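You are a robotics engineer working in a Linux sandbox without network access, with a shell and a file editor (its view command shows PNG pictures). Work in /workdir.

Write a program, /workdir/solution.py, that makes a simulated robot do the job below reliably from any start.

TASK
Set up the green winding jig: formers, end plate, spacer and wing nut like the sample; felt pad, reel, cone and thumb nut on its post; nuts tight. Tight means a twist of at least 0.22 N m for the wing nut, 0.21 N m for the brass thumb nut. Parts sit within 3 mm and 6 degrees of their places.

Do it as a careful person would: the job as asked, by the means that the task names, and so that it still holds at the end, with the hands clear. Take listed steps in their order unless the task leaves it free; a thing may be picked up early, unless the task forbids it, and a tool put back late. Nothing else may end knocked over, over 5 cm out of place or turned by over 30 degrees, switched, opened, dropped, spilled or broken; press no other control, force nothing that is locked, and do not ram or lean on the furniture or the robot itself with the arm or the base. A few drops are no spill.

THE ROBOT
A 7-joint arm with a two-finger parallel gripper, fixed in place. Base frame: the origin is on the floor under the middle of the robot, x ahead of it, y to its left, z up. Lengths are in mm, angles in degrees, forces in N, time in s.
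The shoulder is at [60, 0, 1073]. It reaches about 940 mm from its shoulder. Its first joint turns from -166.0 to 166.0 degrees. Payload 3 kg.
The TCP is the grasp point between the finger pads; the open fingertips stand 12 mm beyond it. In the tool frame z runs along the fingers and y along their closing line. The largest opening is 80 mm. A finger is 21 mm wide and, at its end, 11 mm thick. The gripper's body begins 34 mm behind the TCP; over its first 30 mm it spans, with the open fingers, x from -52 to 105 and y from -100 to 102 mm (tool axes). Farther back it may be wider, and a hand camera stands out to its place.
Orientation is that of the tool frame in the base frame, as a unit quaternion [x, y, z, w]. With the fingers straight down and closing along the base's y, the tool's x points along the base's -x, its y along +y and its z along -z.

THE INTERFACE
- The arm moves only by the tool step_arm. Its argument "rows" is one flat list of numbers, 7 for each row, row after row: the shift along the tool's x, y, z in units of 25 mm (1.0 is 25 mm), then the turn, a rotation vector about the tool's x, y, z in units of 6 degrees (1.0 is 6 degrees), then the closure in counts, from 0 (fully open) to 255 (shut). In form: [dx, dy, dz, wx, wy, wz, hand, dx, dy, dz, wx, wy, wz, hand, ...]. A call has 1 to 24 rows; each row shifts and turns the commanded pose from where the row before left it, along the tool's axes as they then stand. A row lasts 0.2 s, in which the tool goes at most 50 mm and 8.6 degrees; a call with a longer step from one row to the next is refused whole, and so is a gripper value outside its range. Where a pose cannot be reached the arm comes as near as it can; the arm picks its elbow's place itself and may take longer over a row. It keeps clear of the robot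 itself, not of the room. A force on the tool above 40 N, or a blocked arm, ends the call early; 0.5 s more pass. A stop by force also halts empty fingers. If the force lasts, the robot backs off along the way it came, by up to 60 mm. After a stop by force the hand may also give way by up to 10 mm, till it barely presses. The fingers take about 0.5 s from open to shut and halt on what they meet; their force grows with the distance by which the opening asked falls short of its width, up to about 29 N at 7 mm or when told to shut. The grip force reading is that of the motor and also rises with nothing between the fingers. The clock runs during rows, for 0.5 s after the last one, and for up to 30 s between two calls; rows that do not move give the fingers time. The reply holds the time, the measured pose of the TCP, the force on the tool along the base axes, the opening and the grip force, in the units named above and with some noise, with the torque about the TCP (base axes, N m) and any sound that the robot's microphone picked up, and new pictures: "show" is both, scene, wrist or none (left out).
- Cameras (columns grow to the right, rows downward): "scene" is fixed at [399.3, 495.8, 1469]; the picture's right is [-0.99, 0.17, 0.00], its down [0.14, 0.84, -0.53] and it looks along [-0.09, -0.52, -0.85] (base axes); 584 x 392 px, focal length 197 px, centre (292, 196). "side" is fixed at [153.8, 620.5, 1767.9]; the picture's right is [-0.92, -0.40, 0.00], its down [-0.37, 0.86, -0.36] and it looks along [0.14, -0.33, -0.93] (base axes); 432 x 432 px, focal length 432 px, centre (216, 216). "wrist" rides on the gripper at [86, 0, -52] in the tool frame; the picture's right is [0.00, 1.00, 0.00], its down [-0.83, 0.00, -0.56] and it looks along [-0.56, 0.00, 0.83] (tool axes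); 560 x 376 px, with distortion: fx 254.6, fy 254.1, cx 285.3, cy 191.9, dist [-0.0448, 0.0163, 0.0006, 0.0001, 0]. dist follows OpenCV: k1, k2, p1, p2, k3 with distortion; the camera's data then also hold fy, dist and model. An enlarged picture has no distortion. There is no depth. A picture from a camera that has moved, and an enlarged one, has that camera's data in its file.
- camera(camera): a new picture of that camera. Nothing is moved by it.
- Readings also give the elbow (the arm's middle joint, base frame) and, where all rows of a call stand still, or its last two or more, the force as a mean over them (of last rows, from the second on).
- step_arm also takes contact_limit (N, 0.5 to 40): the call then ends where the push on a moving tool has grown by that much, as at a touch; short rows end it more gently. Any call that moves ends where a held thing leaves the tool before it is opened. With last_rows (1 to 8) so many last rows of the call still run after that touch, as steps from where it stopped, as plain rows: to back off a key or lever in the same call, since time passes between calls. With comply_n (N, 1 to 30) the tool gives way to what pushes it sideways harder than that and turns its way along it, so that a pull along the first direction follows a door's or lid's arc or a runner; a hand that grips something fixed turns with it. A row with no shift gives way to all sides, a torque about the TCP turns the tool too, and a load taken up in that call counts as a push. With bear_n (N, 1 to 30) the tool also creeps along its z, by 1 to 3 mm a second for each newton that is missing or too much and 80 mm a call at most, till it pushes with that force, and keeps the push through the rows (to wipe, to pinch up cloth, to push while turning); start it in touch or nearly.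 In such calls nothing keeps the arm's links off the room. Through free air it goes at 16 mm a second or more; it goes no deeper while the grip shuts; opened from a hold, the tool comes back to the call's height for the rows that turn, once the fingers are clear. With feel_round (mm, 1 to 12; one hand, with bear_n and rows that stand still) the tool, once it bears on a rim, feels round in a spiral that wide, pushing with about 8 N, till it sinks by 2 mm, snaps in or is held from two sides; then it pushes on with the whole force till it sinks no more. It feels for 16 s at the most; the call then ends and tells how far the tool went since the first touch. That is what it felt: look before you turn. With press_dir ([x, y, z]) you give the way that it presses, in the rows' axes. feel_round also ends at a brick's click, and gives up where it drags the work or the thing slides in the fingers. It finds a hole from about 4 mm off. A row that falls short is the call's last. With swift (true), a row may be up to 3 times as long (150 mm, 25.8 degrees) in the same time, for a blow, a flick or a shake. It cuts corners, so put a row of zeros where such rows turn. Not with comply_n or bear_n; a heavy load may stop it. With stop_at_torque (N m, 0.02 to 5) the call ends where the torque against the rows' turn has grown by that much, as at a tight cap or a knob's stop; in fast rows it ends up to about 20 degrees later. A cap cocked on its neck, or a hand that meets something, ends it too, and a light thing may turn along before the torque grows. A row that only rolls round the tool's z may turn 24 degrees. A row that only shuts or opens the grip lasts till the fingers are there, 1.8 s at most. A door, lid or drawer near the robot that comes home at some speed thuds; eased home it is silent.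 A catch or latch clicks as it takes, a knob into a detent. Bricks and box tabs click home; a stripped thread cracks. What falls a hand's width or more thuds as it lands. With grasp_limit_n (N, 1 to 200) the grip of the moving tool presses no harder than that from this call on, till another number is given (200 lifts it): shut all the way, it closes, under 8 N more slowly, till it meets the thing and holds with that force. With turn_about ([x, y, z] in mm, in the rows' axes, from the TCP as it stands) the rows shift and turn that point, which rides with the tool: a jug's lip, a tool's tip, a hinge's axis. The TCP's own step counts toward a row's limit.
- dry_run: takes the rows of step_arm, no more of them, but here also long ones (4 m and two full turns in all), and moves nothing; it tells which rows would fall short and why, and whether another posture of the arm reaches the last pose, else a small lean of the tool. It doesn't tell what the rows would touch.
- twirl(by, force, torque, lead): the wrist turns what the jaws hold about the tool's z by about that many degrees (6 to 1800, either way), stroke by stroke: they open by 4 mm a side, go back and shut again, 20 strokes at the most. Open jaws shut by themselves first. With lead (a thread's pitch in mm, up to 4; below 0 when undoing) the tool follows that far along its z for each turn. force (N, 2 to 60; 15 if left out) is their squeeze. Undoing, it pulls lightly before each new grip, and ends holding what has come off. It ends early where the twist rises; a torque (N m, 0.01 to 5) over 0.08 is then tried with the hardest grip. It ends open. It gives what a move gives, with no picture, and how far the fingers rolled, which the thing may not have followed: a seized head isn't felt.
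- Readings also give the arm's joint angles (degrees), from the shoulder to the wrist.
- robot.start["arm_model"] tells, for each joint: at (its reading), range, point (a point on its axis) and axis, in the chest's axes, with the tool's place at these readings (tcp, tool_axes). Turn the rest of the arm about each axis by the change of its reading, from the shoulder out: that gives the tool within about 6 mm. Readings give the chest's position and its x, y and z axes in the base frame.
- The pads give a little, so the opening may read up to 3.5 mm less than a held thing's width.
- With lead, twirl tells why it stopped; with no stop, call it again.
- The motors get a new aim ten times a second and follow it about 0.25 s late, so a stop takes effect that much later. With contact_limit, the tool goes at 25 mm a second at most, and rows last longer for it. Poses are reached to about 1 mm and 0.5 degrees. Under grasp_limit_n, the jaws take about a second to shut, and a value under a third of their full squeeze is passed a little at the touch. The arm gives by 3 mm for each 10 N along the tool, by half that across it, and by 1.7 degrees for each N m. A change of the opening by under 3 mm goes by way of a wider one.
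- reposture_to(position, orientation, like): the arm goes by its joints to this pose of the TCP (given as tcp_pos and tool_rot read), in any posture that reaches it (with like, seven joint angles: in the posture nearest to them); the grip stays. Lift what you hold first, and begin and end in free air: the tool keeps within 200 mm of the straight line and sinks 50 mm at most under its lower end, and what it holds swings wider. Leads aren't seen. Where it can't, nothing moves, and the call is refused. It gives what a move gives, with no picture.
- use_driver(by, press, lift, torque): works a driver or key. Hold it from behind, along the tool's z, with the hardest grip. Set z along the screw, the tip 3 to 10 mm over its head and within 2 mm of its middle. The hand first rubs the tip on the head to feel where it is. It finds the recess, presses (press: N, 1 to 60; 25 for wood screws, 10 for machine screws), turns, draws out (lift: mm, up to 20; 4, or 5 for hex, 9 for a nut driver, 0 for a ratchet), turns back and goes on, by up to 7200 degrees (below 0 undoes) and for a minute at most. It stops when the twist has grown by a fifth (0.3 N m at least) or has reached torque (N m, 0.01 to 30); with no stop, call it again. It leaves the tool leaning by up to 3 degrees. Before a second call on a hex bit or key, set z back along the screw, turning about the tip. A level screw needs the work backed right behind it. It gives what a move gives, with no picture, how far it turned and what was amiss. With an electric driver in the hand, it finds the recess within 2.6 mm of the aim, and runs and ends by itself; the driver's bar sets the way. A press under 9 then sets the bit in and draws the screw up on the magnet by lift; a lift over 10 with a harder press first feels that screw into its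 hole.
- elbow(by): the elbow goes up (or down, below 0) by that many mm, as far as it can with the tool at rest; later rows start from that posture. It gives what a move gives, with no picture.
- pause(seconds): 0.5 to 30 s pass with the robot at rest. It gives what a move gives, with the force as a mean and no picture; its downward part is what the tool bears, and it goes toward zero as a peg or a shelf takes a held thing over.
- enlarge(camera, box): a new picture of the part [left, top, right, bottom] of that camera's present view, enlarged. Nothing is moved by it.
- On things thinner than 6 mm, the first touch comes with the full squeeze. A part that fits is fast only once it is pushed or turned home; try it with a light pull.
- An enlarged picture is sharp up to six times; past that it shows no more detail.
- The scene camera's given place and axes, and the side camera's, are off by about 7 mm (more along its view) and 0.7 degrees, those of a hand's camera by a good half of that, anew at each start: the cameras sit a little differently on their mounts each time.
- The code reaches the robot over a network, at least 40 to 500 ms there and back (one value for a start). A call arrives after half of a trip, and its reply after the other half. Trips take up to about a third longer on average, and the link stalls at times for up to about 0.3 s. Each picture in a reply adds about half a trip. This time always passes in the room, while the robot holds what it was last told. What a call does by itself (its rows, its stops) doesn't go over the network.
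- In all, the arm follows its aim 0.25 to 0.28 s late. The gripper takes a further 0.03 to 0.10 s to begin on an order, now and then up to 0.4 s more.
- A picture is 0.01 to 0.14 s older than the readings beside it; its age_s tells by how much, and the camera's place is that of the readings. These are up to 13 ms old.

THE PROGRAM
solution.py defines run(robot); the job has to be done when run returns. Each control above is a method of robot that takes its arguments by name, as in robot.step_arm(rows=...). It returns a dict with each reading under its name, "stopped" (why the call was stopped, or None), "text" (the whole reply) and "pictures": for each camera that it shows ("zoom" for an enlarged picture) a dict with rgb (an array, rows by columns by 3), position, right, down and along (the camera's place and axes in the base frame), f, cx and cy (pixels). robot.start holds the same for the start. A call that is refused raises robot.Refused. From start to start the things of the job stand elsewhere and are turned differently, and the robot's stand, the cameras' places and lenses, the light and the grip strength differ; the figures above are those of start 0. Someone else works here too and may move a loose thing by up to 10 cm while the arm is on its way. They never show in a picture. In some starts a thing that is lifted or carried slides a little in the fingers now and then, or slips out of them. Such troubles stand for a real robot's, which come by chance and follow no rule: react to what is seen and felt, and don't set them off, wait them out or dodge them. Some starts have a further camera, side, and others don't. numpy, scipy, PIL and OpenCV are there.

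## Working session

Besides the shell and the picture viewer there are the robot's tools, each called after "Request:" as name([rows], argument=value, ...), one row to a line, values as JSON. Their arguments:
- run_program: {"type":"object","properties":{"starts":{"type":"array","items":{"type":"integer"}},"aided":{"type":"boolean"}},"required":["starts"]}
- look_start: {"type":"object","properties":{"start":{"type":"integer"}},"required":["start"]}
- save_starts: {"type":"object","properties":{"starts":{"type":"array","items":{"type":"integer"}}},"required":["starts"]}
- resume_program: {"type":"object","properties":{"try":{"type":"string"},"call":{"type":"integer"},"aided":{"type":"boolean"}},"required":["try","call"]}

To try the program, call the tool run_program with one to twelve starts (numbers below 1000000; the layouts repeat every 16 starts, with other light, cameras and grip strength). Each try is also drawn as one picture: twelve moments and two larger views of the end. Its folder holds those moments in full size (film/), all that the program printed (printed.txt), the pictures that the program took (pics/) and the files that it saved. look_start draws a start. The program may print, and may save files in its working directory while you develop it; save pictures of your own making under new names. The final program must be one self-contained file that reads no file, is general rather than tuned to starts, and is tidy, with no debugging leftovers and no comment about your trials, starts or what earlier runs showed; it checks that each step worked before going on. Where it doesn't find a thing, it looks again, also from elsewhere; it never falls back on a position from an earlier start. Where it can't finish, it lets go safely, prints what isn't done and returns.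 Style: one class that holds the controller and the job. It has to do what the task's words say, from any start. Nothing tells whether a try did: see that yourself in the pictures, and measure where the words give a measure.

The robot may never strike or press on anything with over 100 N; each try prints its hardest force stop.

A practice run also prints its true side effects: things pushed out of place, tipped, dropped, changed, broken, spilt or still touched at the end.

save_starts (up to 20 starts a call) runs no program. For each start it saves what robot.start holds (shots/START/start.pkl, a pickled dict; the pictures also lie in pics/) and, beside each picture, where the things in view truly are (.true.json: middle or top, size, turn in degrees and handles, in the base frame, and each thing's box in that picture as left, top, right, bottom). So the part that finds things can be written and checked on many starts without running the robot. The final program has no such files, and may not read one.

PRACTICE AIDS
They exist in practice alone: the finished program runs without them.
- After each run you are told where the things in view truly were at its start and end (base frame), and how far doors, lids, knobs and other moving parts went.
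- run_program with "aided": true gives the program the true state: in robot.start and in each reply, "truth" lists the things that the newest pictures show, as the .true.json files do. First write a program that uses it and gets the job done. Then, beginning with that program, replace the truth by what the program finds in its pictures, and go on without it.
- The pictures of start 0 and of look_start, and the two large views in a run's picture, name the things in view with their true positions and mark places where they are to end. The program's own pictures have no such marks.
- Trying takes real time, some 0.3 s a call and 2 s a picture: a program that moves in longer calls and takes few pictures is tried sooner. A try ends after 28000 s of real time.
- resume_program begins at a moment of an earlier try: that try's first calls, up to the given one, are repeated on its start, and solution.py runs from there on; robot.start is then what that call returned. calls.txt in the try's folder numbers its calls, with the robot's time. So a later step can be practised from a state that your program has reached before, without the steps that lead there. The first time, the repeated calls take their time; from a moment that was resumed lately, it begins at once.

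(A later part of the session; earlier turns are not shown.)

```bash
cd /workdir && cat src/a_geometry.py src/b_pictures.py
```

```text
"""Set up the green winding jig.

The hand camera finds the jig and the parts by fitting solid models to the edges in its pictures.
Lengths are in mm, angles in degrees, forces in N and twists in N m; poses are 4 x 4 matrices.
"""
from functools import lru_cache
from itertools import product, takewhile
from types import SimpleNamespace as Record

import cv2
import numpy as np
from numpy.linalg import inv, norm
from scipy import fft, interpolate, ndimage, optimize
from scipy.sparse.csgraph import dijkstra
from scipy.spatial.transform import Rotation

X, Y, Z = np.eye(3)


# ---------------------------------------------------------------- poses

def pose(position=(0, 0, 0), rotation=(0, 0, 0)):
    """The pose with this position and rotation vector."""
    matrix = np.eye(4)
    matrix[:3, :3] = cv2.Rodrigues(np.radians(np.asarray(rotation, float)))[0]
    matrix[:3, 3] = position
    return matrix


def spin(rotation):
    return pose(rotation=rotation)


def place_of(frame):
    return frame[:3, 3]


def rotation_of(frame):
    return np.degrees(Rotation.from_matrix(frame[:3, :3]).as_rotvec())


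def bearing_of(vector):
    return np.degrees(np.arctan2(vector[1], vector[0]))


def yaw_of(frame):
    return bearing_of(frame[:3, 0])


def tilt_of(frame):
    return np.degrees(np.arccos(np.clip(frame[2, 2], -1, 1)))


def lean_of(tool):
    """How far a tool that points down is turned about its closing line; above 0 its camera is raised."""
    return np.degrees(np.arctan2(tool[2, 0], -tool[2, 2]))


def raised(frame, height):
    return pose(height * Z) @ frame


def backed(tool, distance):
    """The tool's pose drawn back, as straight up as the plane of its jaws allows."""
    return pose(distance * unit(Z - tool[2, 1] * tool[:3, 1])) @ tool


def moved(frame, points):
    return np.asarray(points, float) @ frame[:3, :3].T + frame[:3, 3]


def unit(vectors):
    return vectors / (norm(vectors, axis=-1, keepdims=True) + 1e-12)


def wrapped(degrees, period=360):
    return (degrees + period / 2) % period - period / 2


def pointing_down(position, yaw, lean=0):
    """The tool's pose with the fingers down and the camera toward yaw."""
    return pose(position, yaw * Z) @ spin(180 * X) @ spin(lean * Y)


# ---------------------------------------------------------------- models

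def oval(radius, z, half_length=None):
    """A level circle, or an oval with straight sides along x."""
    t = (np.arange(32) + .5) * np.pi / 16
    stretch = 0 if half_length is None else half_length - radius
    x, y = radius / np.cos(np.pi / 32) * np.array([np.cos(t), np.sin(t)])
    return np.column_stack([x + stretch * np.sign(x), y, 0 * t + z])


def oblong(x0, x1, y0, y1, z):
    return np.array([[x0, y0, z], [x1, y0, z], [x1, y1, z], [x0, y1, z]], float)


def disc(radius, z0, z1, half_length=None, x=0, y=0):
    return tuple(oval(radius, z, half_length) + (x, y, 0) for z in (z0, z1))


def block(x0, x1, y0, y1, z0, z1):
    return oblong(x0, x1, y0, y1, z0), oblong(x0, x1, y0, y1, z1)


def model(solids, mouths=(), spacing=2.):
    """Edge samples and face planes of convex solids, each given by two rings of corners.

    A mouth is the rim of a hole, with the normal of the face that it lies in.
    """
    edges, planes = [], []
    for low, high in solids:
        middle = (low.mean(0) + high.mean(0)) / 2
        cap = unit(np.cross(low[1] - low[0], low[2] - low[1]))
        cap *= np.sign(cap @ (high[0] - low[0]))
        sides = unit(np.cross(np.roll(low, -1, 0) - low, high - low))
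        sides *= np.sign(((low - middle) * sides).sum(1))[:, None]
        normals = np.vstack([sides, -cap, cap])
        planes.append((normals, (normals * np.vstack([low, low[0], high[0]])).sum(1)))
        for i in range(len(low)):
            edges += [(low[i - 1], low[i], sides[i - 1], -cap), (high[i - 1], high[i], sides[i - 1], cap),
                      (low[i], high[i], sides[i - 1], sides[i])]
    edges += [(rim[i - 1], rim[i], normal, normal) for rim, normal in mouths for i in range(len(rim))]
    samples = []
    for start, end, left, right in edges:
        count = int(np.ceil(norm(end - start) / spacing))
        sharp = left is right or left @ right < .85
        samples += [[*start + (end - start) * (i + .5) / count, *(end - start) / count, *left, *right, sharp]
                    for i in range(count)]
    samples = np.array(samples)
    corners = np.vstack([np.vstack(solid) for solid in solids])
    middle = (corners.min(0) + corners.max(0)) / 2
    return Record(points=samples[:, :3], steps=samples[:, 3:6], left=samples[:, 6:9], right=samples[:, 9:12],
                  sharp=samples[:, 12] > 0, solids=solids, planes=planes, corners=corners, middle=middle,
                  radius=norm(corners - middle, axis=1).max())


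def hidden(shape, points, eye, slack=.25):
    """Which points the shape hides from the eye (all in the shape's frame)."""
    behind = np.zeros(len(points), bool)
    for normals, offsets in shape.planes:
        depth = offsets - slack - points @ normals.T
        rate = (eye - points) @ normals.T
        crossing = depth / np.where(np.abs(rate) < 1e-9, 1e-9, rate)
        enters = np.where(rate <= -1e-9, crossing, 0).max(1)
        leaves = np.where(rate > -1e-9, crossing, 1).min(1)
        behind |= np.maximum(enters, 0) < np.minimum(leaves, 1)
    return behind


def outline(shape, frame, eye, screens=()):
    """The edge samples of a shape that show from the eye; screens are (shape, pose) in front of it."""
    own_eye = moved(inv(frame), eye)
    sight = own_eye - shape.points
    left, right = (sight * shape.left).sum(1) > 0, (sight * shape.right).sum(1) > 0
    shown = np.flatnonzero(np.where(shape.sharp, left | right, left != right))
    shown = shown[~hidden(shape, shape.points[shown], own_eye)]
    for screen, screen_frame in screens:
        into = inv(screen_frame)
        shown = shown[~hidden(screen, moved(into @ frame, shape.points[shown]), moved(into, eye))]
    return shape.points[shown], shape.steps[shown]


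def skin(solids, spacing):
    """Points all over the faces of six-sided solids."""
    points = []
    for low, high in solids:
        edges = low[1] - low[0], low[3] - low[0], high[0] - low[0]
        shares = np.array(list(product(*[np.linspace(0, 1, int(norm(edge) / spacing) + 2) for edge in edges])))
        u, v, w = shares[(shares % 1 == 0).any(1)].T[..., None]
        a, b, c, d = low[:, None] + w * (high - low)[:, None]
        points.append((1 - v) * (a + u * (b - a)) + v * (d + u * (c - d)))
    return np.vstack(points)


def fingers(opening):
    """The solids of the fingers, in the tool frame."""
    def section(side, inner, outer, z):
        return oblong(-10.5, 10.5, side * (opening / 2 + inner), side * (opening / 2 + outer), z)
    links = [((0, 12, -4), (0, 11, 12)), ((6, 26, -22), (5, 14, -4)), ((6, 27, -34), (6, 26, -22))]
    return [(section(side, *back), section(side, *front)) for side in (-1, 1) for back, front in links]


@lru_cache
def finger_skin(opening):
    return skin(fingers(opening), 3.5)


def make_part(name, solids, hole, colour, width, grip, **more):
    """A part stands on z = 0; the pads take it across its width at the height grip.

    face is the height of the top round its hole, period the turn after which it looks the same (0 if round),
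    sink how far it dips into the part below, tip_height the lowest that the fingertips may reach beside it,
    turns and slides the ways to take it, and stroke and twist, for a nut, how far and how hard to turn it.
    """
    traits = dict(face=solids[-1][1][0, 2], period=0, reversible=False, sink=0, tip_height=1.5,
                  turns=range(0, 360, 15), slides=(0, -6, 6), stroke=0, twist=0)
    part = Record(name=name, colour=colour, width=width, grip=grip, frame=None, last_place=None, mounted=False,
                  failed_grasps=[], **{**traits, **more})
    part.shape = model(solids, [(hole + part.face * Z, Z), (hole, -Z)], spacing=2.5 if width > 30 else 1.5)
    return part


def make_stacks():
    """The parts for the spindle, as on the sample, and those for the post, each from the bottom up.

    leeway is how far above its seat a part may be left on its pin, for the next part to press it down.
    """
    slot = oblong(-8.35, 8.35, -4.35, 4.35, 0)
    oblong_grips = dict(period=180, slides=(0, -14, 14),
                        turns=[side + skew for side in (0, 180) for skew in range(-24, 25, 12)])
    wing = np.array([[5.3, 0, 8.5], [13.5, 0, 17.5], [17.6, 0, 16.3], [18.4, 0, 11], [11.5, 0, 3.5], [8, 0, 2.5]])
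    wings = [(wing * [side, 1, 1] - 1.7 * Y, wing * [side, 1, 1] + 1.7 * Y) for side in (-1, 1)]
    sizes = {'largest': (38, 58), 'large': (34, 53), 'small': (30, 48), 'smallest': (26, 43)}
    spindle = [
        *[make_part(f'{size} former', [disc(radius, 0, 2, length), disc(radius - 10, 2, 15, length - 10)], slot,
                    'wood', 2 * radius - 20, 9.5, tip_height=4, **oblong_grips)
          for size, (radius, length) in sizes.items()],
        make_part('end plate', [disc(23, 0, 10, 40)], slot, 'brown', 46, 5, reversible=True, **oblong_grips),
        make_part('spacer', [disc(10.7, 0, 16)], oval(5.2, 0), 'grey', 22, 8, reversible=True, tip_height=3),
        make_part('wing nut', [*wings, disc(7.9, 0, 8.5)], oval(4.7, 0), 'grey', 16, 6, period=180,
                  turns=range(0, 360, 90), stroke=180, twist=.22)]
    post = [
        make_part('felt pad', [disc(21.1, 0, 8)], oval(5.5, 0), 'red', 44, 4, reversible=True),
        make_part('reel', [disc(27, 0, 2.5), disc(23.7, 2.5, 41.5), disc(27, 41.5, 44)], oval(6.9, 0), 'grey', 54, 42,
                  reversible=True),
        make_part('cone', [(oval(5.25, 0), oval(6.75, 6)), disc(14, 6, 16)], oval(4.9, 0), 'black', 28, 11,
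                  sink=6, tip_height=7),
        make_part('thumb nut', [disc(8.5, 0, 4), disc(14, 4, 14)], oval(5.1, 0), 'brass', 30, 10,
                  tip_height=5.5, stroke=132, twist=.21)]
    for pin, stack in ((SPINDLE, spindle), (POST, post)):
        height = pin.seat
        for part in stack:
            part.pin, part.seat = pin, height - part.sink
            height = part.seat + part.face
            out_of_reach = pin.tip - PALM - part.seat - max(part.grip, part.tip_height + FINGERTIP)
            part.leeway = 3 if part.stroke else 5.5 + max(out_of_reach, 0)
    return spindle, post


def attitudes(part, tilts):
    """The ways that the part may lie with these tilts, as poses that put its middle on the origin."""
    return [spin(azimuth * Z) @ spin(tilt * Y) @ spin(turn * Z) @ pose(-part.shape.middle)
            for tilt in tilts
            for azimuth in np.linspace(0, 360, max(1, round(20 * np.sin(np.radians(tilt)))), endpoint=False)
            for turn in range(0, part.period or 1, 30 if tilt % 180 else 10)]


def squared(part, frame):
    """The pose made level if it nearly is, with the choices that the part's symmetry leaves made one way."""
    attitude = frame @ spin(180 * X) if part.reversible and frame[2, 2] < 0 else frame
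    axis, tilt = attitude[:3, 2], tilt_of(attitude)
    if np.radians(tilt) * part.shape.radius < 2.3:
        attitude = spin(yaw_of(frame) * Z)
    elif not part.period:
        attitude = spin(bearing_of(axis) * Z) @ spin(tilt * Y)
    return pose(moved(frame, part.shape.middle), rotation_of(attitude)) @ pose(-part.shape.middle)


BASE_HEIGHT = 12
SPINDLE = Record(x=49.5, seat=52, tip=150)
POST = Record(x=-70.5, seat=20, tip=94.5)
JIG = model([block(-106.6, 106.6, -54.4, 54.4, 0, 12), block(-15, 25, -15, 15, 12, 36),
             disc(28, 12, 44.5, x=SPINDLE.x), disc(35.7, 44.5, SPINDLE.seat, x=SPINDLE.x),
             block(SPINDLE.x - 3.75, SPINDLE.x + 3.75, -7.8, 7.8, SPINDLE.seat, 120.3),
             disc(3.8, 120.3, SPINDLE.tip, x=SPINDLE.x),
             disc(23.8, 12, POST.seat, x=POST.x), disc(3.9, POST.seat, POST.tip, x=POST.x),
             *[disc(5.2, 12, 14, x=x, y=y) for x in (-97.4, 97.4) for y in (-44.9, 44.9)]], spacing=4)
THREAD_PITCH, NUT_ENTRY = 1.25, 4.5
USUAL_BENCH = 760
COLOURS = {  # the ranges of brightness, red over green and blue over green, where the bench has 1
    'wood': ((.35, 2), (1.1, 1.45), (.52, .82)), 'brown': ((.15, 1), (1.28, 2.1), (.66, 1.02)),
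    'red': ((.15, 1), (2, 6), (.6, 1.3)), 'brass': ((.12, 2), (.95, 1.45), (.1, .66)),
    'black': ((0, .52), (.84, 1.16), (.84, 1.16)), 'grey': ((.2, 3), (.88, 1.14), (.86, 1.14))}

SHOULDER = np.array([60., 0, 1073])
CAMERA = pose((86, 0, -52), -34.2 * Y) @ spin(90 * Z)
FINGERTIP, PALM = 12, 34
BODY_SKIN = skin([(oblong(-32, 32, -102, 102, -100), oblong(-25, 25, -102, 102, -PALM)),
                  block(-52, -30, -17, 17, -90, -44), block(30, 106, -18, 18, -100, -46),
                  block(-52, 52, -52, 52, -150, -100)], 5.5)
LEAN_LIMITS = (-33, 40)
TRAVEL_HEIGHT, HOVER = 245, 46
MARGINS = np.array([0, 1.5, 3, 6, 12, 24])


# ---------------------------------------------------------------- pictures

def make_view(picture):
    """A picture free of distortion, with its camera's matrix and pose."""
    lens = np.array([[picture['f'], 0, picture['cx'] - .5],
                     [0, picture.get('fy') or picture['f'], picture['cy'] - .5], [0, 0, 1]])
    rgb = np.ascontiguousarray(picture['rgb'])
    if picture.get('dist') is not None:
        maps = cv2.initUndistortRectifyMap(lens, np.array(picture['dist'], float), None, lens, rgb.shape[1::-1],
                                           cv2.CV_32FC1)
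        rgb = cv2.remap(rgb, *maps, cv2.INTER_CUBIC, borderMode=cv2.BORDER_REPLICATE)
    axes = Rotation.from_matrix(np.column_stack([picture['right'], picture['down'], picture['along']]))
    frame = pose(picture['position'], np.degrees(axes.as_rotvec()))
    rgb = rgb.astype(np.float32)
    return Record(rgb=rgb, tone=cv2.GaussianBlur(16 * np.sqrt(rgb + 8), (0, 0), .7), lens=lens, frame=frame,
                  clear=np.ones(rgb.shape[:2], np.float32))


def pixels(lens, camera, points):
    rays = moved(inv(camera), points) @ lens.T
    return rays[..., :2] / np.maximum(rays[..., 2:], 1)


def sample(image, spots):
    spots = np.asarray(spots, np.float32)
    return cv2.remap(image, spots.reshape(len(spots), -1, 2), None, cv2.INTER_LINEAR).reshape(
        spots.shape[:-1] + image.shape[2:])


def make_grid(frame, size, cell):
    """A level grid of (columns, rows) cells centred on the frame; matrix takes a cell to the base frame."""
    corner = pose((-(size[0] // 2) * cell, -(size[1] // 2) * cell, 0))
    return Record(matrix=frame @ corner @ np.diag([cell, cell, 1, 1]), size=tuple(size), cell=cell)


def cells(grid, points):
    return moved(inv(grid.matrix), points)[..., :2]


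def rectify(view, image, grid, height=0):
    """One of the view's images laid onto the grid's plane, raised by height; 0 where it doesn't show."""
    homography = view.lens @ (inv(view.frame) @ grid.matrix @ pose(height * Z))[:3, [0, 1, 3]]
    flat = cv2.warpPerspective(image, homography, grid.size, flags=cv2.INTER_LINEAR | cv2.WARP_INVERSE_MAP)
    across, down, depth = homography[2]
    flat[across * np.arange(grid.size[0]) <= -depth - down * np.arange(grid.size[1])[:, None]] = 0
    return flat


def edge_field(view, grid, height=0):
    """Edges on the grid as complex numbers with twice the gradient's angle, and where the view shows the grid."""
    shrink = grid.cell * view.lens[0, 0] / norm(place_of(view.frame) - moved(grid.matrix, (*np.divide(grid.size, 2), 0)))
    tone = cv2.GaussianBlur(view.tone, (0, 0), .5 * shrink) if shrink > 1.5 else view.tone
    flat = rectify(view, tone, grid, height)
    shown = cv2.erode(rectify(view, view.clear, grid, height), np.ones((3, 3))) > .99
    across, down = cv2.Sobel(flat, -1, 1, 0, scale=.125), cv2.Sobel(flat, -1, 0, 1, scale=.125)
    ones = np.ones(3, np.float32)
    field = (across ** 2 - down ** 2) @ ones + 2j * ((across * down) @ ones)
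    return shown * field / (np.abs(field) + 25), shown


def edge_stamp(grid, points, steps):
    """The edge field that these samples (in cells) would make."""
    stamp = np.zeros(grid.size[::-1], np.complex64)
    along = steps @ [1, 1j]
    values = -along ** 2 / (np.abs(along) + 1e-9)
    low = np.floor(points).astype(int)
    for corner in product((0, 1), repeat=2):
        share = np.prod(1 - np.abs(points - low - corner), axis=1)
        np.add.at(stamp, tuple(((low + corner) % grid.size).T[::-1]), share * values)
    return stamp


def sweep(shape, views, guesses, reach, rises=(0,), cell=1., screens=(), keep=1):
    """Slide each guessed pose by up to reach, and up by each of rises; give those that meet the most edges."""
    centre = np.mean([moved(guess, shape.middle) for guess in guesses], axis=0)
    size = fft.next_fast_len(int(2 * (1.4 * shape.radius + 1.5 * reach) / cell))
    grid = make_grid(pose(centre), (size, size), cell)
    eyes = [place_of(view.frame) for view in views]
    spectra = [fft.fft2(np.array([edge_field(view, grid, rise)[0] for rise in rises], np.complex64)) for view in views]
    slides = np.arange(-int(reach / cell), int(reach / cell) + 1)
    found = []
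    for guess in guesses:
        total = 0
        for eye, spectrum in zip(eyes, spectra):
            points, steps = outline(shape, guess, eye, screens)
            rays = moved(guess, [points, points + steps]) - eye
            starts, ends = cells(grid, eye + rays * (centre - eye)[2] / rays[..., 2:])
            stamp = edge_stamp(grid, starts, ends - starts)
            total = total + spectrum * np.conj(fft.fft2(stamp))
        scores = fft.ifft2(total).real[:, slides[:, None], slides]
        rise, row, column = np.unravel_index(scores.argmax(), scores.shape)
        found.append((scores.max(), pose((slides[column] * cell, slides[row] * cell, rises[rise])) @ guess))
    return [frame for _, frame in sorted(found, key=lambda entry: -entry[0])[:keep]]


def match_edges(shape, frame, view, span, screens):
    """For the edge samples in sight, the nearest edge in the picture within span across them."""
    points, steps = outline(shape, frame, place_of(view.frame), screens)
    spots = pixels(view.lens, view.frame, moved(frame, points))
    if len(points):
        shown = sample(view.clear, spots) > .99
        points, steps, spots = points[shown], steps[shown], spots[shown]
    if not len(points):
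        return None
    scale = view.lens[0, 0] / norm(moved(frame, shape.middle) - place_of(view.frame))
    along = pixels(view.lens, view.frame, moved(frame, points + steps)) - spots
    lengths, along = norm(along, axis=1) / scale, unit(along)
    across = along[:, ::-1] * [1, -1]
    reach, stride = max(span * scale, 2), max(scale / 8, .5)
    offsets = stride * np.arange(-int(reach / stride) - 2, int(reach / stride) + 3)
    lines = spots[:, None] + offsets[:, None] * across[:, None]
    profile = sum(sample(view.tone, lines + 3 * stride * k * along[:, None]) for k in (-1, 0, 1)) / 3
    slope = norm(profile[:, 2:] - profile[:, :-2], axis=2)
    before, here, after = slope[:, :-2], slope[:, 1:-1], slope[:, 2:]
    merit = ((here > before) & (here >= after)) * np.sqrt(here) * np.exp(-(offsets[2:-2] / reach) ** 2)
    best = np.arange(len(points)), merit.argmax(1)
    bend = np.minimum(before[best] - 2 * here[best] + after[best], -1e-6)
    offset = offsets[2:-2][best[1]] + stride * np.clip((before[best] - after[best]) / (2 * bend), -1, 1)
    strength = (merit[best] > 0) * np.clip((here[best] - 1.5) / 4, 0, 1)
    return Record(view=view, points=points, targets=spots + offset[:, None] * across, across=across / scale,
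                  misses=offset / scale, lengths=lengths, strength=strength, blur=max(.4, .9 / scale))


FIXED = (.001,) * 6
SLIDING = (30, 30, .001, .001, .001, .001)
LEVEL = (30, 30, .001, .001, .001, 30)
FREE = (10, 10, 10, 30, 30, 30)


def fit(shape, frame, views, freedom, spans=(2.5, 1.5, .8, .8), screens=()):
    """Fit a pose to the edges in the views; freedom is its room to shift along the axes and to turn about them.

    support is the share of the outline that lies on edges, evidence the length of it less a part of the rest.
    """
    centre, stiffness, change = moved(frame, shape.middle), np.array(freedom, float) ** -2, np.zeros(6)

    def changed(values):
        return pose(centre + values[:3], values[3:]) @ pose(-centre) @ frame

    def misses(values):
        return np.concatenate([((pixels(m.view.lens, m.view.frame, moved(changed(values), m.points)) - m.targets)
                                * m.across).sum(1) for m in matches])

    for span in spans:
        matches = [m for m in (match_edges(shape, changed(change), view, span, screens) for view in views) if m]
        if not matches:
            return Record(frame=frame, support=0., evidence=0.)
        trust = np.concatenate([m.lengths * m.strength / m.blur ** 2 for m in matches])
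        blur = np.concatenate([np.full(len(m.points), m.blur) for m in matches])
        now, step = misses(change), np.zeros(6)
        slopes = np.column_stack([(misses(change + .01 * nudge) - now) / .01 for nudge in np.eye(6)])
        for _ in range(4):
            weights = trust / (1 + ((now + slopes @ step) / np.maximum(span / 3, blur / 2)) ** 2)
            step = -np.linalg.solve(slopes.T * weights @ slopes + np.diag(stiffness),
                                    slopes.T * weights @ now + stiffness * change)
        change = change + step
    lengths = np.concatenate([m.lengths for m in matches])
    agreement = np.concatenate([m.strength for m in matches]) * np.exp(-(misses(change) / blur) ** 2 / 2)
    return Record(frame=changed(change), support=lengths @ agreement / lengths.sum(),
                  evidence=lengths @ (agreement - .35) / len(views))


def best_fit(shape, guesses, views, freedom, screens=()):
    return max((fit(shape, guess, views, freedom, screens=screens) for guess in guesses), key=lambda f: f.evidence)


def solve_mount(jig, views):
    """The jig's pose and the camera's offset from its given mount that best explain all views; or None."""
    marks, sightings = JIG.points[::10], []
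    for view in views:
        shown = sample(view.clear, pixels(view.lens, view.frame, moved(jig, marks))) > .99
        if shown.mean() > .5:
            own = fit(JIG, sweep(JIG, [view], [jig], 26, cell=2)[0], [view], (20, 20, 20, 3, 3, 3), (5, 3, 2, 1))
            if own.support > .45:
                sightings.append((view, marks[shown], pixels(view.lens, view.frame, moved(own.frame, marks[shown]))))

    def unpack(values):
        return jig @ pose(values[:3], values[3] * Z), pose(values[4:7], values[7:])

    def misses(values):
        frame, mount = unpack(values)
        return np.concatenate([values[4:] / [4, 4, 8, .6, .6, .6], *[
            (pixels(view.lens, view.frame @ mount, moved(frame, points)) - spots).ravel() * 300 / view.lens[0, 0]
            for view, points, spots in sightings]])

    solution = optimize.least_squares(misses, np.zeros(10), loss='soft_l1')
    return unpack(solution.x) if len(sightings) > 4 and np.median(np.abs(solution.fun)) < 1 else None


def spot_jig(view):
    """The rough pose, up to half a turn, of a green patch of the jig's size within the arm's reach; or None."""
    grid = make_grid(pose((SHOULDER[0], 0, USUAL_BENCH + BASE_HEIGHT)), (640, 640), 3)
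    red, green, blue = np.moveaxis(rectify(view, view.rgb / np.median(view.rgb, (0, 1)) ** .5, grid), 2, 0)
    mask = (green > 1.2 * red + .1) & (green > 1.08 * blue + .1)
    mask = cv2.morphologyEx(cv2.morphologyEx(mask.astype(np.uint8), cv2.MORPH_OPEN, np.ones((3, 3))),
                            cv2.MORPH_CLOSE, np.ones((9, 9)))
    best, least = None, 110
    for contour in cv2.findContours(mask, cv2.RETR_EXTERNAL, cv2.CHAIN_APPROX_SIMPLE)[0]:
        centre, sides, yaw = cv2.minAreaRect(contour)
        misfit = norm(np.sort(sides) * grid.cell - (109, 213))
        position = moved(grid.matrix, (*centre, -BASE_HEIGHT))
        if misfit < least and 250 < norm((position - SHOULDER)[:2]) < 880:
            best, least = pose(position, (yaw + 90 * (sides[0] < sides[1])) * Z), misfit
    return best


def recognise_jig(view):
    """The jig's pose from one view of the hand camera; or None."""
    rough = spot_jig(view)
    if rough is None:
        return None
    guesses = [rough @ spin((half + turn) * Z) for half in (0, 180) for turn in range(-6, 7, 2)]
    found = fit(JIG, sweep(JIG, [view], guesses, 30, cell=2)[0], [view], (30, 30, 30, 3, 3, 30), (5, 3, 2))
    return pose(place_of(found.frame), yaw_of(found.frame) * Z) if found.support > .5 else None


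def bench_colour(views, grid):
    shades = np.vstack([rectify(view, view.rgb, grid)[rectify(view, view.clear, grid) > .99][::17] for view in views])
    return np.median(shades[shades.sum(1) > np.median(shades.sum(1))], axis=0)


def coloured(rgb, colour):
    """Which of these colours, given as shares of the bench's, are the named one."""
    red, green, blue = np.moveaxis(rgb + .01, -1, 0)
    tones = (red + green + blue) / 3, red / green, blue / green
    return np.all([(low < tone) & (tone < high) for tone, (low, high) in zip(tones, COLOURS[colour])], axis=0)


def has_colour(part, frame, views):
    """Whether the part, lying so, shows its colour in the views."""
    marks = moved(frame, np.vstack([oval(.35 * part.width, z) for z in (part.face - 1, part.face - 3)]))
    return max(coloured(sample(view.rgb, pixels(view.lens, view.frame, marks)), part.colour).mean()
               for view in views) > .45


def mosaic(views, grid, height):
    """The views' edges and colours, blended on the grid's plane raised by height."""
    edges, rgb, weights = 0, 0, .02
    rows, columns = np.indices(grid.size[::-1], np.float32)
    for view in views:
        field, shown = edge_field(view, grid, height)
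        column, row = map(float, cells(grid, place_of(view.frame)))
        weight = shown / (1 + (((columns - column) ** 2 + (rows - row) ** 2) * (grid.cell / 180) ** 2) ** 2)
        edges, weights = edges + weight * field, weights + weight
        rgb = rgb + weight[..., None] * rectify(view, view.rgb, grid, height)
    return Record(grid=grid, edges=edges / weights, rgb=rgb / weights[..., None])


def likely_places(part, plan):
    """Level poses where a mosaic looks most like the part: in its outline, its colour and as a patch of its size."""
    grid, spectrum = plan.grid, fft.fft2(plan.edges)
    turns, outlines = range(0, part.period or 1, 10), []
    for turn in turns:
        points, steps = outline(part.shape, spin(turn * Z), 1e4 * Z)
        top = points[:, 2] > part.face - 4
        points, steps = (moved(spin(turn * Z), samples[top])[:, :2] / grid.cell for samples in (points, steps))
        stamp = edge_stamp(grid, points, steps)
        outlines.append(fft.ifft2(spectrum * np.conj(fft.fft2(stamp))).real / norm(steps, axis=1).sum())
    size = max(part.width, part.shape.radius) / grid.cell

    def blurred(layer, share):
        return cv2.GaussianBlur(layer.astype(np.float32), (0, 0), share * size)

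    tint = coloured(plan.rgb, part.colour)
    if part.colour == 'grey':
        straight = np.hypot(blurred(plan.edges.real, .75), blurred(plan.edges.imag, .75))
        patch = blurred(np.abs(plan.edges), .3) - blurred(np.abs(plan.edges), 1) - straight
    else:
        patch = blurred(tint, .3) - blurred(tint, 1)
    score = (np.max(outlines, axis=0) + patch) * (.3 + blurred(tint, .3))
    peaks = np.argwhere((score == ndimage.maximum_filter(score, int(1.5 * size))) & (score > .1))
    return [pose(moved(grid.matrix, (column, row, 0)),
                 (yaw_of(grid.matrix) + turns[np.argmax([layer[row, column] for layer in outlines])]) * Z)
            for row, column in peaks[np.argsort(-score[tuple(peaks.T)])[:25]]]


def cover(image, spots, value):
    """Fill the convex hull of the spots."""
    return cv2.fillConvexPoly(image, cv2.convexHull(np.round(16 * spots).astype(np.int32)), value, shift=4)


def carve(views, grid, things):
    """The heights of whatever else than the known things hides the bench in the views, and where the bench is."""
    levels = np.arange(0, 220, 6)
    seen, free = np.zeros((2, len(levels), *grid.size[::-1]), np.uint8)
    for view in views:
        unknown = np.ones(view.clear.shape, np.uint8)
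        for shape, frame in things:
            for solid in shape.solids:
                cover(unknown, pixels(view.lens, view.frame, moved(frame, np.vstack(solid))), 0)
        gap = cv2.distanceTransform(unknown, cv2.DIST_L2, 3)
        rgb = cv2.GaussianBlur(view.rgb, (0, 0), 1) + .02
        brightness = rgb.mean(2)
        neutral = np.ptp(rgb, axis=2) < .11 * brightness
        plain = (gap < 3) | neutral & ((gap < 10) | (brightness > .62 * np.percentile(brightness[neutral], 75)))
        verdict = view.clear * (1 + cv2.morphologyEx(plain.astype(np.uint8), cv2.MORPH_CLOSE, np.ones((3, 3))))
        for level, height in enumerate(levels):
            layer = rectify(view, verdict, grid, height)
            seen[level] += layer > .99
            free[level] += layer > 1.99
    bare = cv2.morphologyEx((free[0] > .8 * seen[0]).astype(np.uint8), cv2.MORPH_OPEN, np.ones((7, 7)))
    left, top, width, depth = cv2.boundingRect(
        max(cv2.findContours(bare, cv2.RETR_EXTERNAL, cv2.CHAIN_APPROX_SIMPLE)[0], key=cv2.contourArea))
    bench = cv2.rectangle(0 * bare, (left + 2, top + 2), (left + width - 3, top + depth - 3), 1, cv2.FILLED)
    filled = np.logical_and.accumulate((free < 2) & (free <= .3 * seen)).sum(0).astype(np.float32)
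    return cv2.morphologyEx(bench * filled * levels[1].item(), cv2.MORPH_OPEN, np.ones((2, 2))), bench
```

```bash
cd /workdir && cat src/c_arm.py
```

```text
class JigSetup:
    """The arm's controller and the job."""

    def __init__(self, robot):
        self.robot = robot
        self.chain = Record(**{key: np.array(value, float) for key, value in robot.start['arm_model'].items()})
        self.chest = np.array(robot.start['chest position'], float)
        self.read(robot.start)
        self.aim, self.closure = self.tool, 0
        self.mount, self.white = np.eye(4), np.ones(3, np.float32)
        self.bench, self.surveys = USUAL_BENCH, 0
        self.jig = self.grid = self.clutter = self.worktop = None
        self.stacks = make_stacks()
        self.parts = [part for stack in self.stacks for part in stack]
        self.held = None
        self.to_do = ([f'mounting the {part.name}' for part in self.parts]
                      + [f'tightening the {stack[-1].name}' for stack in self.stacks])

    # ------------------------------------------------------------ the arm

    def read(self, reply):
        """Take in a reply; tell why its call was stopped, if it was."""
        self.reply = reply
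        self.tool = pose(reply['tcp_pos'], np.degrees(Rotation.from_quat(reply['tool_rot']).as_rotvec()))
        self.joints = np.array(reply['joint angles'], float)
        self.opening = reply['width']
        return reply['stopped']

    def forward(self, joints):
        """The tool's pose at these joint angles, and its rate of change with each."""
        frame, points, axes = pose(self.chest), [], []
        for point, axis, change in zip(self.chain.point, unit(self.chain.axis), joints - self.chain.at):
            points.append(moved(frame, point))
            axes.append(frame[:3, :3] @ axis)
            frame = frame @ pose(point, axis * change) @ pose(-point)
        tool = pose(self.chain.tcp)
        tool[:3, :3] = self.chain.tool_axes.T
        tool = frame @ tool
        return tool, np.hstack([np.radians(np.cross(axes, place_of(tool) - points)), 4 * np.array(axes)]).T

    def posture(self, target, spare=15):
        """Joint angles with the elbow up that reach the target with the wrist spare from its stops; or None."""
        bearing = bearing_of(place_of(target) - SHOULDER)
        joints = np.array([bearing, 25, 0, 100, 0, 55, bearing + 180 - yaw_of(target)])
        low, high = self.chain.range.T
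        for _ in range(25):
            tool, rates = self.forward(joints)
            error = np.append(place_of(target) - place_of(tool), 4 * rotation_of(target @ inv(tool)))
            if norm(error) < 1:
                joints[6] = wrapped(joints[6] - (low[6] + high[6]) / 2) + (low[6] + high[6]) / 2
                return joints if low[6] + spare < joints[6] < high[6] - spare else None
            rates[:, 2] *= .3
            step = rates.T @ np.linalg.solve(rates @ rates.T + .1 * np.eye(6), error) * [1, 1, .3, 1, 1, 1, 1]
            joints += step * min(1, 25 / np.abs(step).max())
            joints[:6] = np.clip(joints[:6], low[:6] + [3, 3, 3, 30, 3, 5], high[:6] - 3)
        return None

    def overhead(self, target):
        """The pose at travel height above the target."""
        return raised(target, max(0, self.bench + TRAVEL_HEIGHT - target[2, 3]))

    def reaches(self, target):
        return self.posture(target) is not None and self.posture(self.overhead(target)) is not None

    def row(self, shift=(0, 0, 0), turn=(0, 0, 0)):
        return np.array([*np.divide(shift, 25), *np.divide(turn, 6), self.closure])

    def send(self, rows, **options):
        """Run rows and keep track of the commanded pose; tell why they were stopped, if they were."""
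        for first in range(0, len(rows), 24):
            batch = rows[first:first + 24]
            if self.read(self.robot.step_arm(rows=np.ravel(batch).tolist(), show='none', **options)):
                self.aim = self.tool
                break
            for row in batch:
                self.aim = self.aim @ pose(25 * row[:3], 6 * row[3:6])
        if 'bear_n' in options:
            self.aim = raised(self.aim, self.tool[2, 3] - self.aim[2, 3])
        return self.reply['stopped']

    def follow(self, waypoints, pace=45, **options):
        """Go through the poses in straight lines, by at most pace a row; tell why that was stopped, if it was."""
        rows, here = [], self.aim
        for there in waypoints:
            change = inv(here) @ there
            shift, turn = place_of(change), rotation_of(change)
            count = int(max(norm(shift) / pace, norm(turn) / 8)) + 1
            rows += [self.row(moved(spin(-turn * i / count), shift / count), turn / count) for i in range(count)]
            here = there
        return self.send(rows, **options)

    def lower(self, target):
        """Go down to the target or to a touch that is felt twice; tell how far above the target that is."""
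        stopped = self.follow([target], pace=5, contact_limit=4)
        if 'force' in str(stopped) and self.tool[2, 3] > target[2, 3] + 1.5:
            self.follow([target], pace=5, contact_limit=4)
        return self.tool[2, 3] - target[2, 3]

    def rise(self):
        if self.tool[2, 3] < self.bench + TRAVEL_HEIGHT - 15:
            self.follow([raised(self.aim, 8), self.overhead(self.aim)])

    def swing(self, target):
        """Rise and go above the target by the joints, which also puts the elbow up; tell if that went through."""
        target = self.overhead(target)
        joints = self.posture(target, spare=8)
        if joints is None:
            return False
        self.rise()
        try:
            stopped = self.read(self.robot.reposture_to(
                position=place_of(target).tolist(), orientation=Rotation.from_matrix(target[:3, :3]).as_quat().tolist(),
                like=joints.tolist()))
        except self.robot.Refused:
            return False
        self.aim = self.tool if stopped else target
        return not stopped

    def set_jaws(self, opening):
        self.closure = int(np.clip(round((80 - opening) / 80 * 255), 0, 255))
        self.send([self.row()])

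    # ------------------------------------------------------------ taking pictures

    def picture(self, centre=None, span=None):
        """The hand camera's view, or an enlarged one that shows span to each side of a point."""
        if centre is None:
            reply = self.robot.camera(camera='wrist')
        else:
            whole = self.robot.start['pictures']['wrist']
            camera, limits = self.tool @ CAMERA @ self.mount, np.array(whole['rgb'].shape[1::-1])
            spot = pixels(np.array([[whole['f'], 0, whole['cx']], [0, whole['f'], whole['cy']], Z]), camera, centre)
            half = max(span * whole['f'] / norm(centre - place_of(camera)), 31) * np.array([1.3, 1])
            half = np.minimum(half, limits / 2)
            spot = np.clip(spot, half, limits - half)
            reply = self.robot.enlarge(camera='wrist', box=[int(side) for side in (*spot - half, *spot + half)])
        view = self.corrected(make_view(next(iter(reply['pictures'].values()))))
        slack = (6 if self.clutter is None else 1) * np.array(list(product((-1, 1), repeat=3)))
        for solid in fingers(self.opening):
            corners = (np.vstack(solid)[:, None] + slack).reshape(-1, 3)
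            cover(view.clear, pixels(view.lens, view.frame, moved(self.tool, corners)), 0)
        return view

    def corrected(self, view):
        """The view with the camera's measured mount, and its colours as shares of the bench's."""
        view.frame, view.rgb = view.frame @ self.mount, view.rgb / self.white
        return view

    def sight(self, point, distance, turn, lean):
        """Bring the camera to this distance from the point, turned from the way outward; tell if it got there."""
        tool = pointing_down((0, 0, 0), bearing_of(point - SHOULDER) + turn, lean)
        return self.swing(pose(point - moved(tool, place_of(CAMERA) + distance * moved(spin(-20 * Y), Z))) @ tool)

    def view_from_above(self, spots, height=330):
        """Whole pictures straight down onto each of the spots, or as near to them as the arm gets."""
        views, visited = [], []
        self.set_jaws(80)
        for spot in spots:
            outward = (spot - SHOULDER)[:2]
            spot = np.append(SHOULDER[:2] + unit(outward) * np.clip(norm(outward), 340, 770), self.bench)
            if all(norm(spot - other) > 80 for other in visited) and self.sight(spot, height, -90, 20):
                visited.append(spot)
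                views.append(self.picture())
        return views

    def view_round(self, point, span, stations, count):
        """Up to count enlarged pictures of the point, from those stations (turn, lean) that the arm gets to."""
        views = []
        for turn, lean in stations:
            if len(views) < count and self.sight(point, 300, turn, lean):
                views.append(self.picture(point, span))
        return views

    def survey(self):
        """Pictures of all the bench round the jig, each time from somewhat other places."""
        self.surveys += 1
        shift = moved(spin(137 * self.surveys * Z), 60 * X) * (self.surveys > 1)
        return self.view_from_above([moved(self.jig, shift + (x, y, 0)) for i, x in enumerate(np.linspace(280, -600, 6))
                                     for y in (130, -50, -230)[::(-1) ** i]])
```

```bash
cd /workdir && cat src/d_find.py
```

```text
    # ------------------------------------------------------------ finding things

    def rough_jig_poses(self):
        """Places where the jig may be: from the first pictures, then from a look round with the hand camera."""
        home = self.tool
        for picture in self.robot.start['pictures'].values():
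            yield spot_jig(make_view(picture))
        for bearing in (45, 85, 0, -45, -85):
            if self.swing(pose(SHOULDER, bearing * Z) @ pose(-SHOULDER) @ home):
                yield recognise_jig(self.picture())

    def find_jig(self):
        """Find the jig, and measure the camera's mount on it; give the pictures of the bench, or None."""
        for rough in self.rough_jig_poses():
            above = [] if rough is None else self.view_from_above([place_of(rough)], 380)
            self.jig = recognise_jig(above[0]) if above else None
            if self.jig is None:
                continue
            stations = [(-90, -15), (-5, 0), (-5, 45), (-180, 0), (100, -10), (100, 45)]
            around = self.view_round(moved(self.jig, 50 * Z), 115, stations, len(stations))
            views = above + self.survey()
            solved = solve_mount(self.jig, around + views)
            if solved:
                self.jig, self.mount = solved
                self.bench = self.jig[2, 3]
                self.grid = make_grid(self.jig @ pose((-160, -110, 0)), (800, 420), 1.5)
                self.white = bench_colour(views, self.grid)
                self.clutter = np.zeros(self.grid.size[::-1], np.float32)
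                return [self.corrected(view) for view in views]
        return None

    def map_bench(self, views):
        """Find the missing parts in pictures of the whole bench, and the heights of the other things on it."""
        self.search([part for part in self.parts if part.frame is None], views, self.grid)
        coarse = make_grid(self.jig @ pose((-160, -110, 0)), (400, 210), 3)
        self.clutter, self.worktop = (cv2.resize(layer, self.grid.size, interpolation=cv2.INTER_NEAREST)
                                      for layer in carve(views, coarse, self.things()))

    def things(self, without=None, near=None):
        """The shape and pose of the jig and of each part whose place is known."""
        things = [(JIG, self.jig)] + [(part.shape, part.frame) for part in self.parts
                                      if part is not without and part.frame is not None]
        return [(shape, frame) for shape, frame in things
                if near is None or norm((place_of(frame) - near)[:2]) < shape.radius + 110]

    def is_vacant(self, place):
        """Whether a place is within reach, and no known part has its middle there."""
        return norm((place - SHOULDER)[:2]) < 920 and all(
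            norm((place_of(frame) - place)[:2]) > 12 for shape, frame in self.things() if shape is not JIG)

    def is_possible(self, part, frame):
        """Whether the part could lie so without reaching into the bench or the known things."""
        points = moved(frame, part.shape.points)
        inside = np.zeros(len(points), bool)
        for shape, other in self.things(part, near=place_of(frame)):
            own = moved(inv(other), points)
            inside |= hidden(shape, own, own, slack=1.5)
        return inside.mean() < .15 and points[:, 2].min() > self.bench - 3

    def search(self, parts, views, grid):
        """Find the parts in the views, with a closer look at those that don't plainly lie flat on the bench."""
        plans, leads = {}, []
        for part in parts:
            height = min((9, 15, 44), key=lambda level: abs(level - part.face))
            if height not in plans:
                plans[height] = mosaic(views, grid, height)
            places = [guess for guess in likely_places(part, plans[height]) if self.is_vacant(place_of(guess))][:6]
            for guess in places:
                nearest = sorted(views, key=lambda view: norm((place_of(view.frame) - place_of(guess))[:2]))[:3]
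                found = fit(part.shape, guess, nearest, LEVEL, screens=self.things(near=place_of(guess)))
                if found.support > .72 and self.is_possible(part, found.frame) and has_colour(part, found.frame, nearest):
                    part.frame = squared(part, found.frame)
                    break
            else:
                leads += [(rank, part, place_of(guess)) for rank, guess in enumerate(places)]
        for _, part, place in sorted(leads, key=lambda lead: lead[0]):
            if part.frame is None and self.is_vacant(place):
                self.examine(part, place)

    def examine(self, part, place, reach=16):
        """Look closely from three sides for the part, lying in any way near the place or a little above it."""
        middle, radius = place + part.shape.middle, part.shape.radius
        stations = [(-90, 45), (-90, -8), (0, 40), (0, 25), (-170, 0), (90, 20), (-90, 20), (-135, 10), (-45, 10)]
        stations = np.add(stations, (40 * (self.surveys % 3 - 1), 0))
        views = self.view_round(middle + 12 * Z, radius + reach + 16, stations, 3)
        if len(views) < 2:
            return False
        screens, cell, fits = self.things(part, near=place), max(radius / 25, .9), []
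        for tilts in ([0], range(18, 91, 18)) if part.reversible else ([0], [180], range(18, 180, 18)):
            guesses = sweep(part.shape, views, [pose(middle) @ attitude for attitude in attitudes(part, tilts)],
                            reach, np.arange(-2, 60, 2 * cell), cell, keep=6)
            fits += [fit(part.shape, guess, views, FREE, np.geomspace(max(radius / 7, 2.5), .8, 6), screens)
                     for guess in guesses]
            best = max(fits, key=lambda found: (self.is_possible(part, found.frame), found.evidence))
            if best.support > .8 and best.evidence > 2 * radius:
                break
        supports = sorted(fit(part.shape, best.frame, [view], FIXED, (.8,), screens).support for view in views)
        if (supports[-2] > .55 and best.evidence > radius and self.is_possible(part, best.frame)
                and has_colour(part, best.frame, views)):
            part.frame = squared(part, best.frame)
            lowest = moved(part.frame, part.shape.corners)[:, 2].min() - self.bench
            part.frame = raised(part.frame, -lowest * (lowest < 2))
        return part.frame is not None

    def look_again(self, part, guesses, reach):
        """Fit the part near one of the guessed poses to a close picture from where the hand is; with that picture."""
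        middles = np.array([moved(guess, part.shape.middle) for guess in guesses])
        views = [self.picture(middles.mean(0), part.shape.radius + 12 + np.ptp(middles[:, 2]) / 3)]
        screens = self.things(part, near=middles[0])
        guesses = sweep(part.shape, views, guesses, reach, cell=.8, screens=screens, keep=2)
        return best_fit(part.shape, guesses, views, LEVEL if part.period else SLIDING, screens), views[0]

    def look_at_pin(self, part):
        """Draw the open hand up from the part on its pin, and measure how high the part is from the slanting view."""
        seat = place_of(self.seat_of(part))
        self.follow([raised(self.aim, HOVER)], pace=15)
        yaws = range(0, 180, 10) if part.stroke and part.period else [90]
        guesses = [raised(self.seat_of(part, yaw), height) for yaw in yaws for height in range(0, 15, 2)]
        seen, view = self.look_again(part, guesses, reach=3)
        eye = place_of(view.frame)
        ray = moved(seen.frame, part.shape.middle) - eye
        part.frame = pose(ray * ((seat - eye)[:2] @ ray[:2] / (ray[:2] @ ray[:2]) - 1)) @ seen.frame
        if seen.support < .55 or self.height_on_pin(part) is None:
            self.lose(part, seat)

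    def height_on_pin(self, part):
        """How far above its seat the part is; None if it isn't on its pin."""
        *aside, height = moved(inv(self.seat_of(part)), moved(part.frame, part.grip * Z)) - part.grip * Z
        return height if norm(aside) < 4 and tilt_of(part.frame) < 20 and height > -6 else None

    def lose(self, part, place):
        part.frame, part.last_place = None, place

    def examine_stacks(self, part, stacks):
        """Look for the part on top of the stacks, hanging higher on their pins, and on the jig's base round them."""
        for stack in stacks:
            pin = stack[0].pin
            top = next((other.seat for other in stack if not other.mounted), pin.tip)
            for height, reach in ((top, 34), (BASE_HEIGHT, 60), (top + 55, 34)):
                if part.frame is None and height < pin.tip:
                    self.examine(part, moved(self.jig, (pin.x, 0, height)), reach)

    def find(self, part):
        """Look for a part round where it was last, then all over the bench and on the stacks."""
        if part.last_place is not None:
            spot = np.append(part.last_place[:2], self.bench)
            self.examine_stacks(part, [stack for stack in self.stacks
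                                       if norm((place_of(self.seat_of(stack[0])) - spot)[:2]) < 70])
            spots = [spot + moved(spin(turn * Z), 90 * X) for turn in range(0, 360, 90)]
            views = part.frame is None and self.view_from_above(spots)
            if views:
                self.search([part], views, make_grid(pose(spot), (240, 240), 1.5))
        for _ in range(2):
            if part.frame is None:
                self.map_bench(self.survey())
                self.examine_stacks(part, self.stacks)
        return part.frame is not None

    # ------------------------------------------------------------ room for the hand

    def seat_of(self, part, yaw=90):
        """The part's pose when it is mounted."""
        return self.jig @ pose((part.pin.x, 0, part.seat), yaw * Z)

    def relief(self, things):
        """The heights of the clutter and of these things over the bench."""
        heights = self.clutter.copy()
        for shape, frame in things:
            for solid in shape.solids:
                corners = moved(frame, np.vstack(solid))
                layer = cover(np.zeros_like(heights), cells(self.grid, corners), corners[:, 2].max() - self.bench)
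                heights = np.maximum(heights, layer)
        return heights

    def hills(self, heights):
        """For each cell and each of the margins, the height that keeps that margin from the relief."""
        heights = np.where(heights > 0, heights + np.float32(self.bench), np.float32(0))
        sizes = 2 * np.round(MARGINS / self.grid.cell).astype(int) + 1
        return np.dstack([cv2.dilate(heights, cv2.getStructuringElement(cv2.MORPH_ELLIPSE, (size, size)))
                          for size in sizes]) + MARGINS.astype(np.float32)

    def shortfall(self, hills, points):
        """For each of the margins, how far the points would have to rise to keep it."""
        columns, rows = np.clip(np.round(cells(self.grid, points)).astype(int), 0, np.subtract(self.grid.size, 1)).T
        return (hills[rows, columns] - points[:, 2:]).max(0)

    def crowding(self, hills, tool, opening):
        """A cost for how near the fingers and the hand's body come to things: 0 if far, over 25 if into them."""
        cost = 0
        for points, wish in ((finger_skin(round(opening)), 1), (BODY_SKIN, 2)):
            shortfall = self.shortfall(hills, moved(tool, points))
            kept = MARGINS[shortfall < 0] / wish
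            cost += 12 / (kept.max() + 1) - 12 / (MARGINS[-1] / wish + 1) if len(kept) else 25 + shortfall[0] / 5
        return cost

    def hover_over(self, hills, tool, opening):
        """The pose above the tool's from which the way down has to be felt."""
        points = moved(tool, np.vstack([finger_skin(round(opening)), BODY_SKIN]))
        return backed(tool, max(HOVER, self.shortfall(hills, points)[-2]))

    def grasps(self, part):
        """The ways to take the part where it lies, each with a cost for its drawbacks."""
        level = tilt_of(part.frame) < 1
        floor = part.frame[2, 3] + part.tip_height if level else self.bench + 1.5
        for turn in part.turns:
            skew = wrapped(turn, 90) if part.period else 0
            aligned = part.frame @ pointing_down((0, 0, 0), turn)
            roll = abs(aligned[2, 1])
            if roll > .6:
                continue
            for lean, slide in product((0, 10, -10, 20, -20, 30, *LEAN_LIMITS), part.slides):
                pitch = wrapped(lean - lean_of(aligned))
                tool = part.frame @ pointing_down(part.grip * Z, turn, pitch) @ pose((slide, 0, -4 * (not level)))
                tips = moved(tool, oblong(-10.5, 10.5, -part.width / 2 - 15, part.width / 2 + 15, FINGERTIP))
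                tool = raised(tool, max(0, floor - tips[:, 2].min()))
                inside = moved(inv(tool) @ part.frame, part.shape.points)
                inside = inside[(np.abs(inside[:, 0]) < 11) & (inside[:, 2] < FINGERTIP)]
                if len(inside) < 10:
                    continue
                hold = inv(tool) @ part.frame @ spin(skew * Z)
                cost = (abs(slide) / 8 + abs(skew) / 8 + abs(lean) / 40 + abs(pitch) / 40 + 10 * roll
                        + abs(pitch - np.clip(pitch, *LEAN_LIMITS)) / 8 + 4 * (not self.is_mountable(part, hold)))
                cost += 20 * sum(norm(place_of(change)) < 20 and norm(rotation_of(change)) < 20
                                 for change in (inv(tool) @ failed for failed in part.failed_grasps))
                span = 2 * np.abs(inside[:, 1]).max()
                for gap, extra in ((7, 0), (3.5, 1.5)):
                    yield Record(tool=tool, hold=hold, span=span, opening=min(span + 2 * gap, 80), cost=cost + extra)

    def plan_grasp(self, part, hills):
        """The best way to take the part that the arm can reach; or None."""
        best = None
        for grasp in sorted(self.grasps(part), key=lambda grasp: grasp.cost):
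            if best and grasp.cost >= best.cost:
                break
            grasp.cost += self.crowding(hills, grasp.tool, grasp.opening)
            if (not best or grasp.cost < best.cost) and self.reaches(grasp.tool):
                best = grasp
        return best

    @staticmethod
    def is_mountable(part, hold):
        """Whether a part with this pose in the tool frame can go onto its pin as it is held."""
        tool = inv(hold)
        aslant, aside = 180 - tilt_of(tool), norm(place_of(tool)[:2])
        deep = tool[2, 3] - FINGERTIP < part.tip_height - 2.5
        if part.stroke:
            crosswise = part.period and abs(wrapped(yaw_of(tool), 180)) > 25
            return aslant < 6 and aside < 3 and not (deep or crosswise)
        return aslant < 9 and not deep

    def with_mounted(self, parts, without):
        """The things as they stand now, and these parts as they will sit once mounted."""
        return self.things(without) + [(part.shape, self.seat_of(part)) for part in parts]

    def route(self, start, end, radius):
        """The corners of a way from start to end that keeps a load of this radius over bare bench where it can."""
        size = int(2 * radius / self.grid.cell)
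        risk = np.minimum(self.relief(self.things()), 100) + np.float32(60) * (self.worktop == 0)
        risk = cv2.dilate(risk, cv2.getStructuringElement(cv2.MORPH_ELLIPSE, (size, size)))
        risk = 1 + cv2.GaussianBlur(risk, (0, 0), 15 / self.grid.cell) / 4
        stops = moved(self.jig, list(product(range(-560, 200, 40), range(-260, 0, 40), [0])))
        stops = np.vstack([start, end, stops[np.abs(norm((stops - SHOULDER)[:, :2], axis=1) - 570) < 220]])
        legs = (stops - stops[:, None]) * (1, 1, 0)
        ways = stops[:, None, None] + np.linspace(0, 1, 40)[:, None] * legs[:, :, None]
        costs = norm(legs, axis=2) * sample(risk, cells(self.grid, ways)).mean(2) + 40
        corners, before = [1], dijkstra(costs, indices=0, return_predecessors=True)[1]
        while corners[-1]:
            corners.append(before[corners[-1]])
        return stops[corners[::-1]]

    def free_spots(self, part):
        """Places on the bench where the part can be put down and taken again, the best first."""
        heights = self.relief(self.with_mounted(self.parts, part)) + (self.worktop == 0)
        room, headroom = (self.grid.cell * cv2.distanceTransform((heights <= limit).astype(np.uint8), cv2.DIST_L2, 3)
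                          for limit in (0, 40))
        rows, columns = np.indices(heights.shape)
        own = moved(inv(self.jig) @ self.grid.matrix, np.dstack([columns, rows, 0 * rows]))[::4, ::4]
        spots, room, headroom = moved(self.jig, own), room[::4, ::4], headroom[::4, ::4]
        score = (np.minimum(room - part.shape.radius, 45) + np.minimum(headroom, 140) / 2
                 - np.maximum(np.abs(norm((spots - SHOULDER)[..., :2], axis=2) - 560) - 140, 0) / 2
                 - norm((spots - place_of(self.tool))[..., :2], axis=2) / 20)
        score[(room < part.shape.radius + 10) | (own[..., 1] > 30) | (own[..., 0] < -550)] = -np.inf
        peaks = np.argwhere((score == ndimage.maximum_filter(score, 9)) & np.isfinite(score))
        return spots[tuple(peaks[np.argsort(-score[tuple(peaks.T)])[:8]].T)]
```

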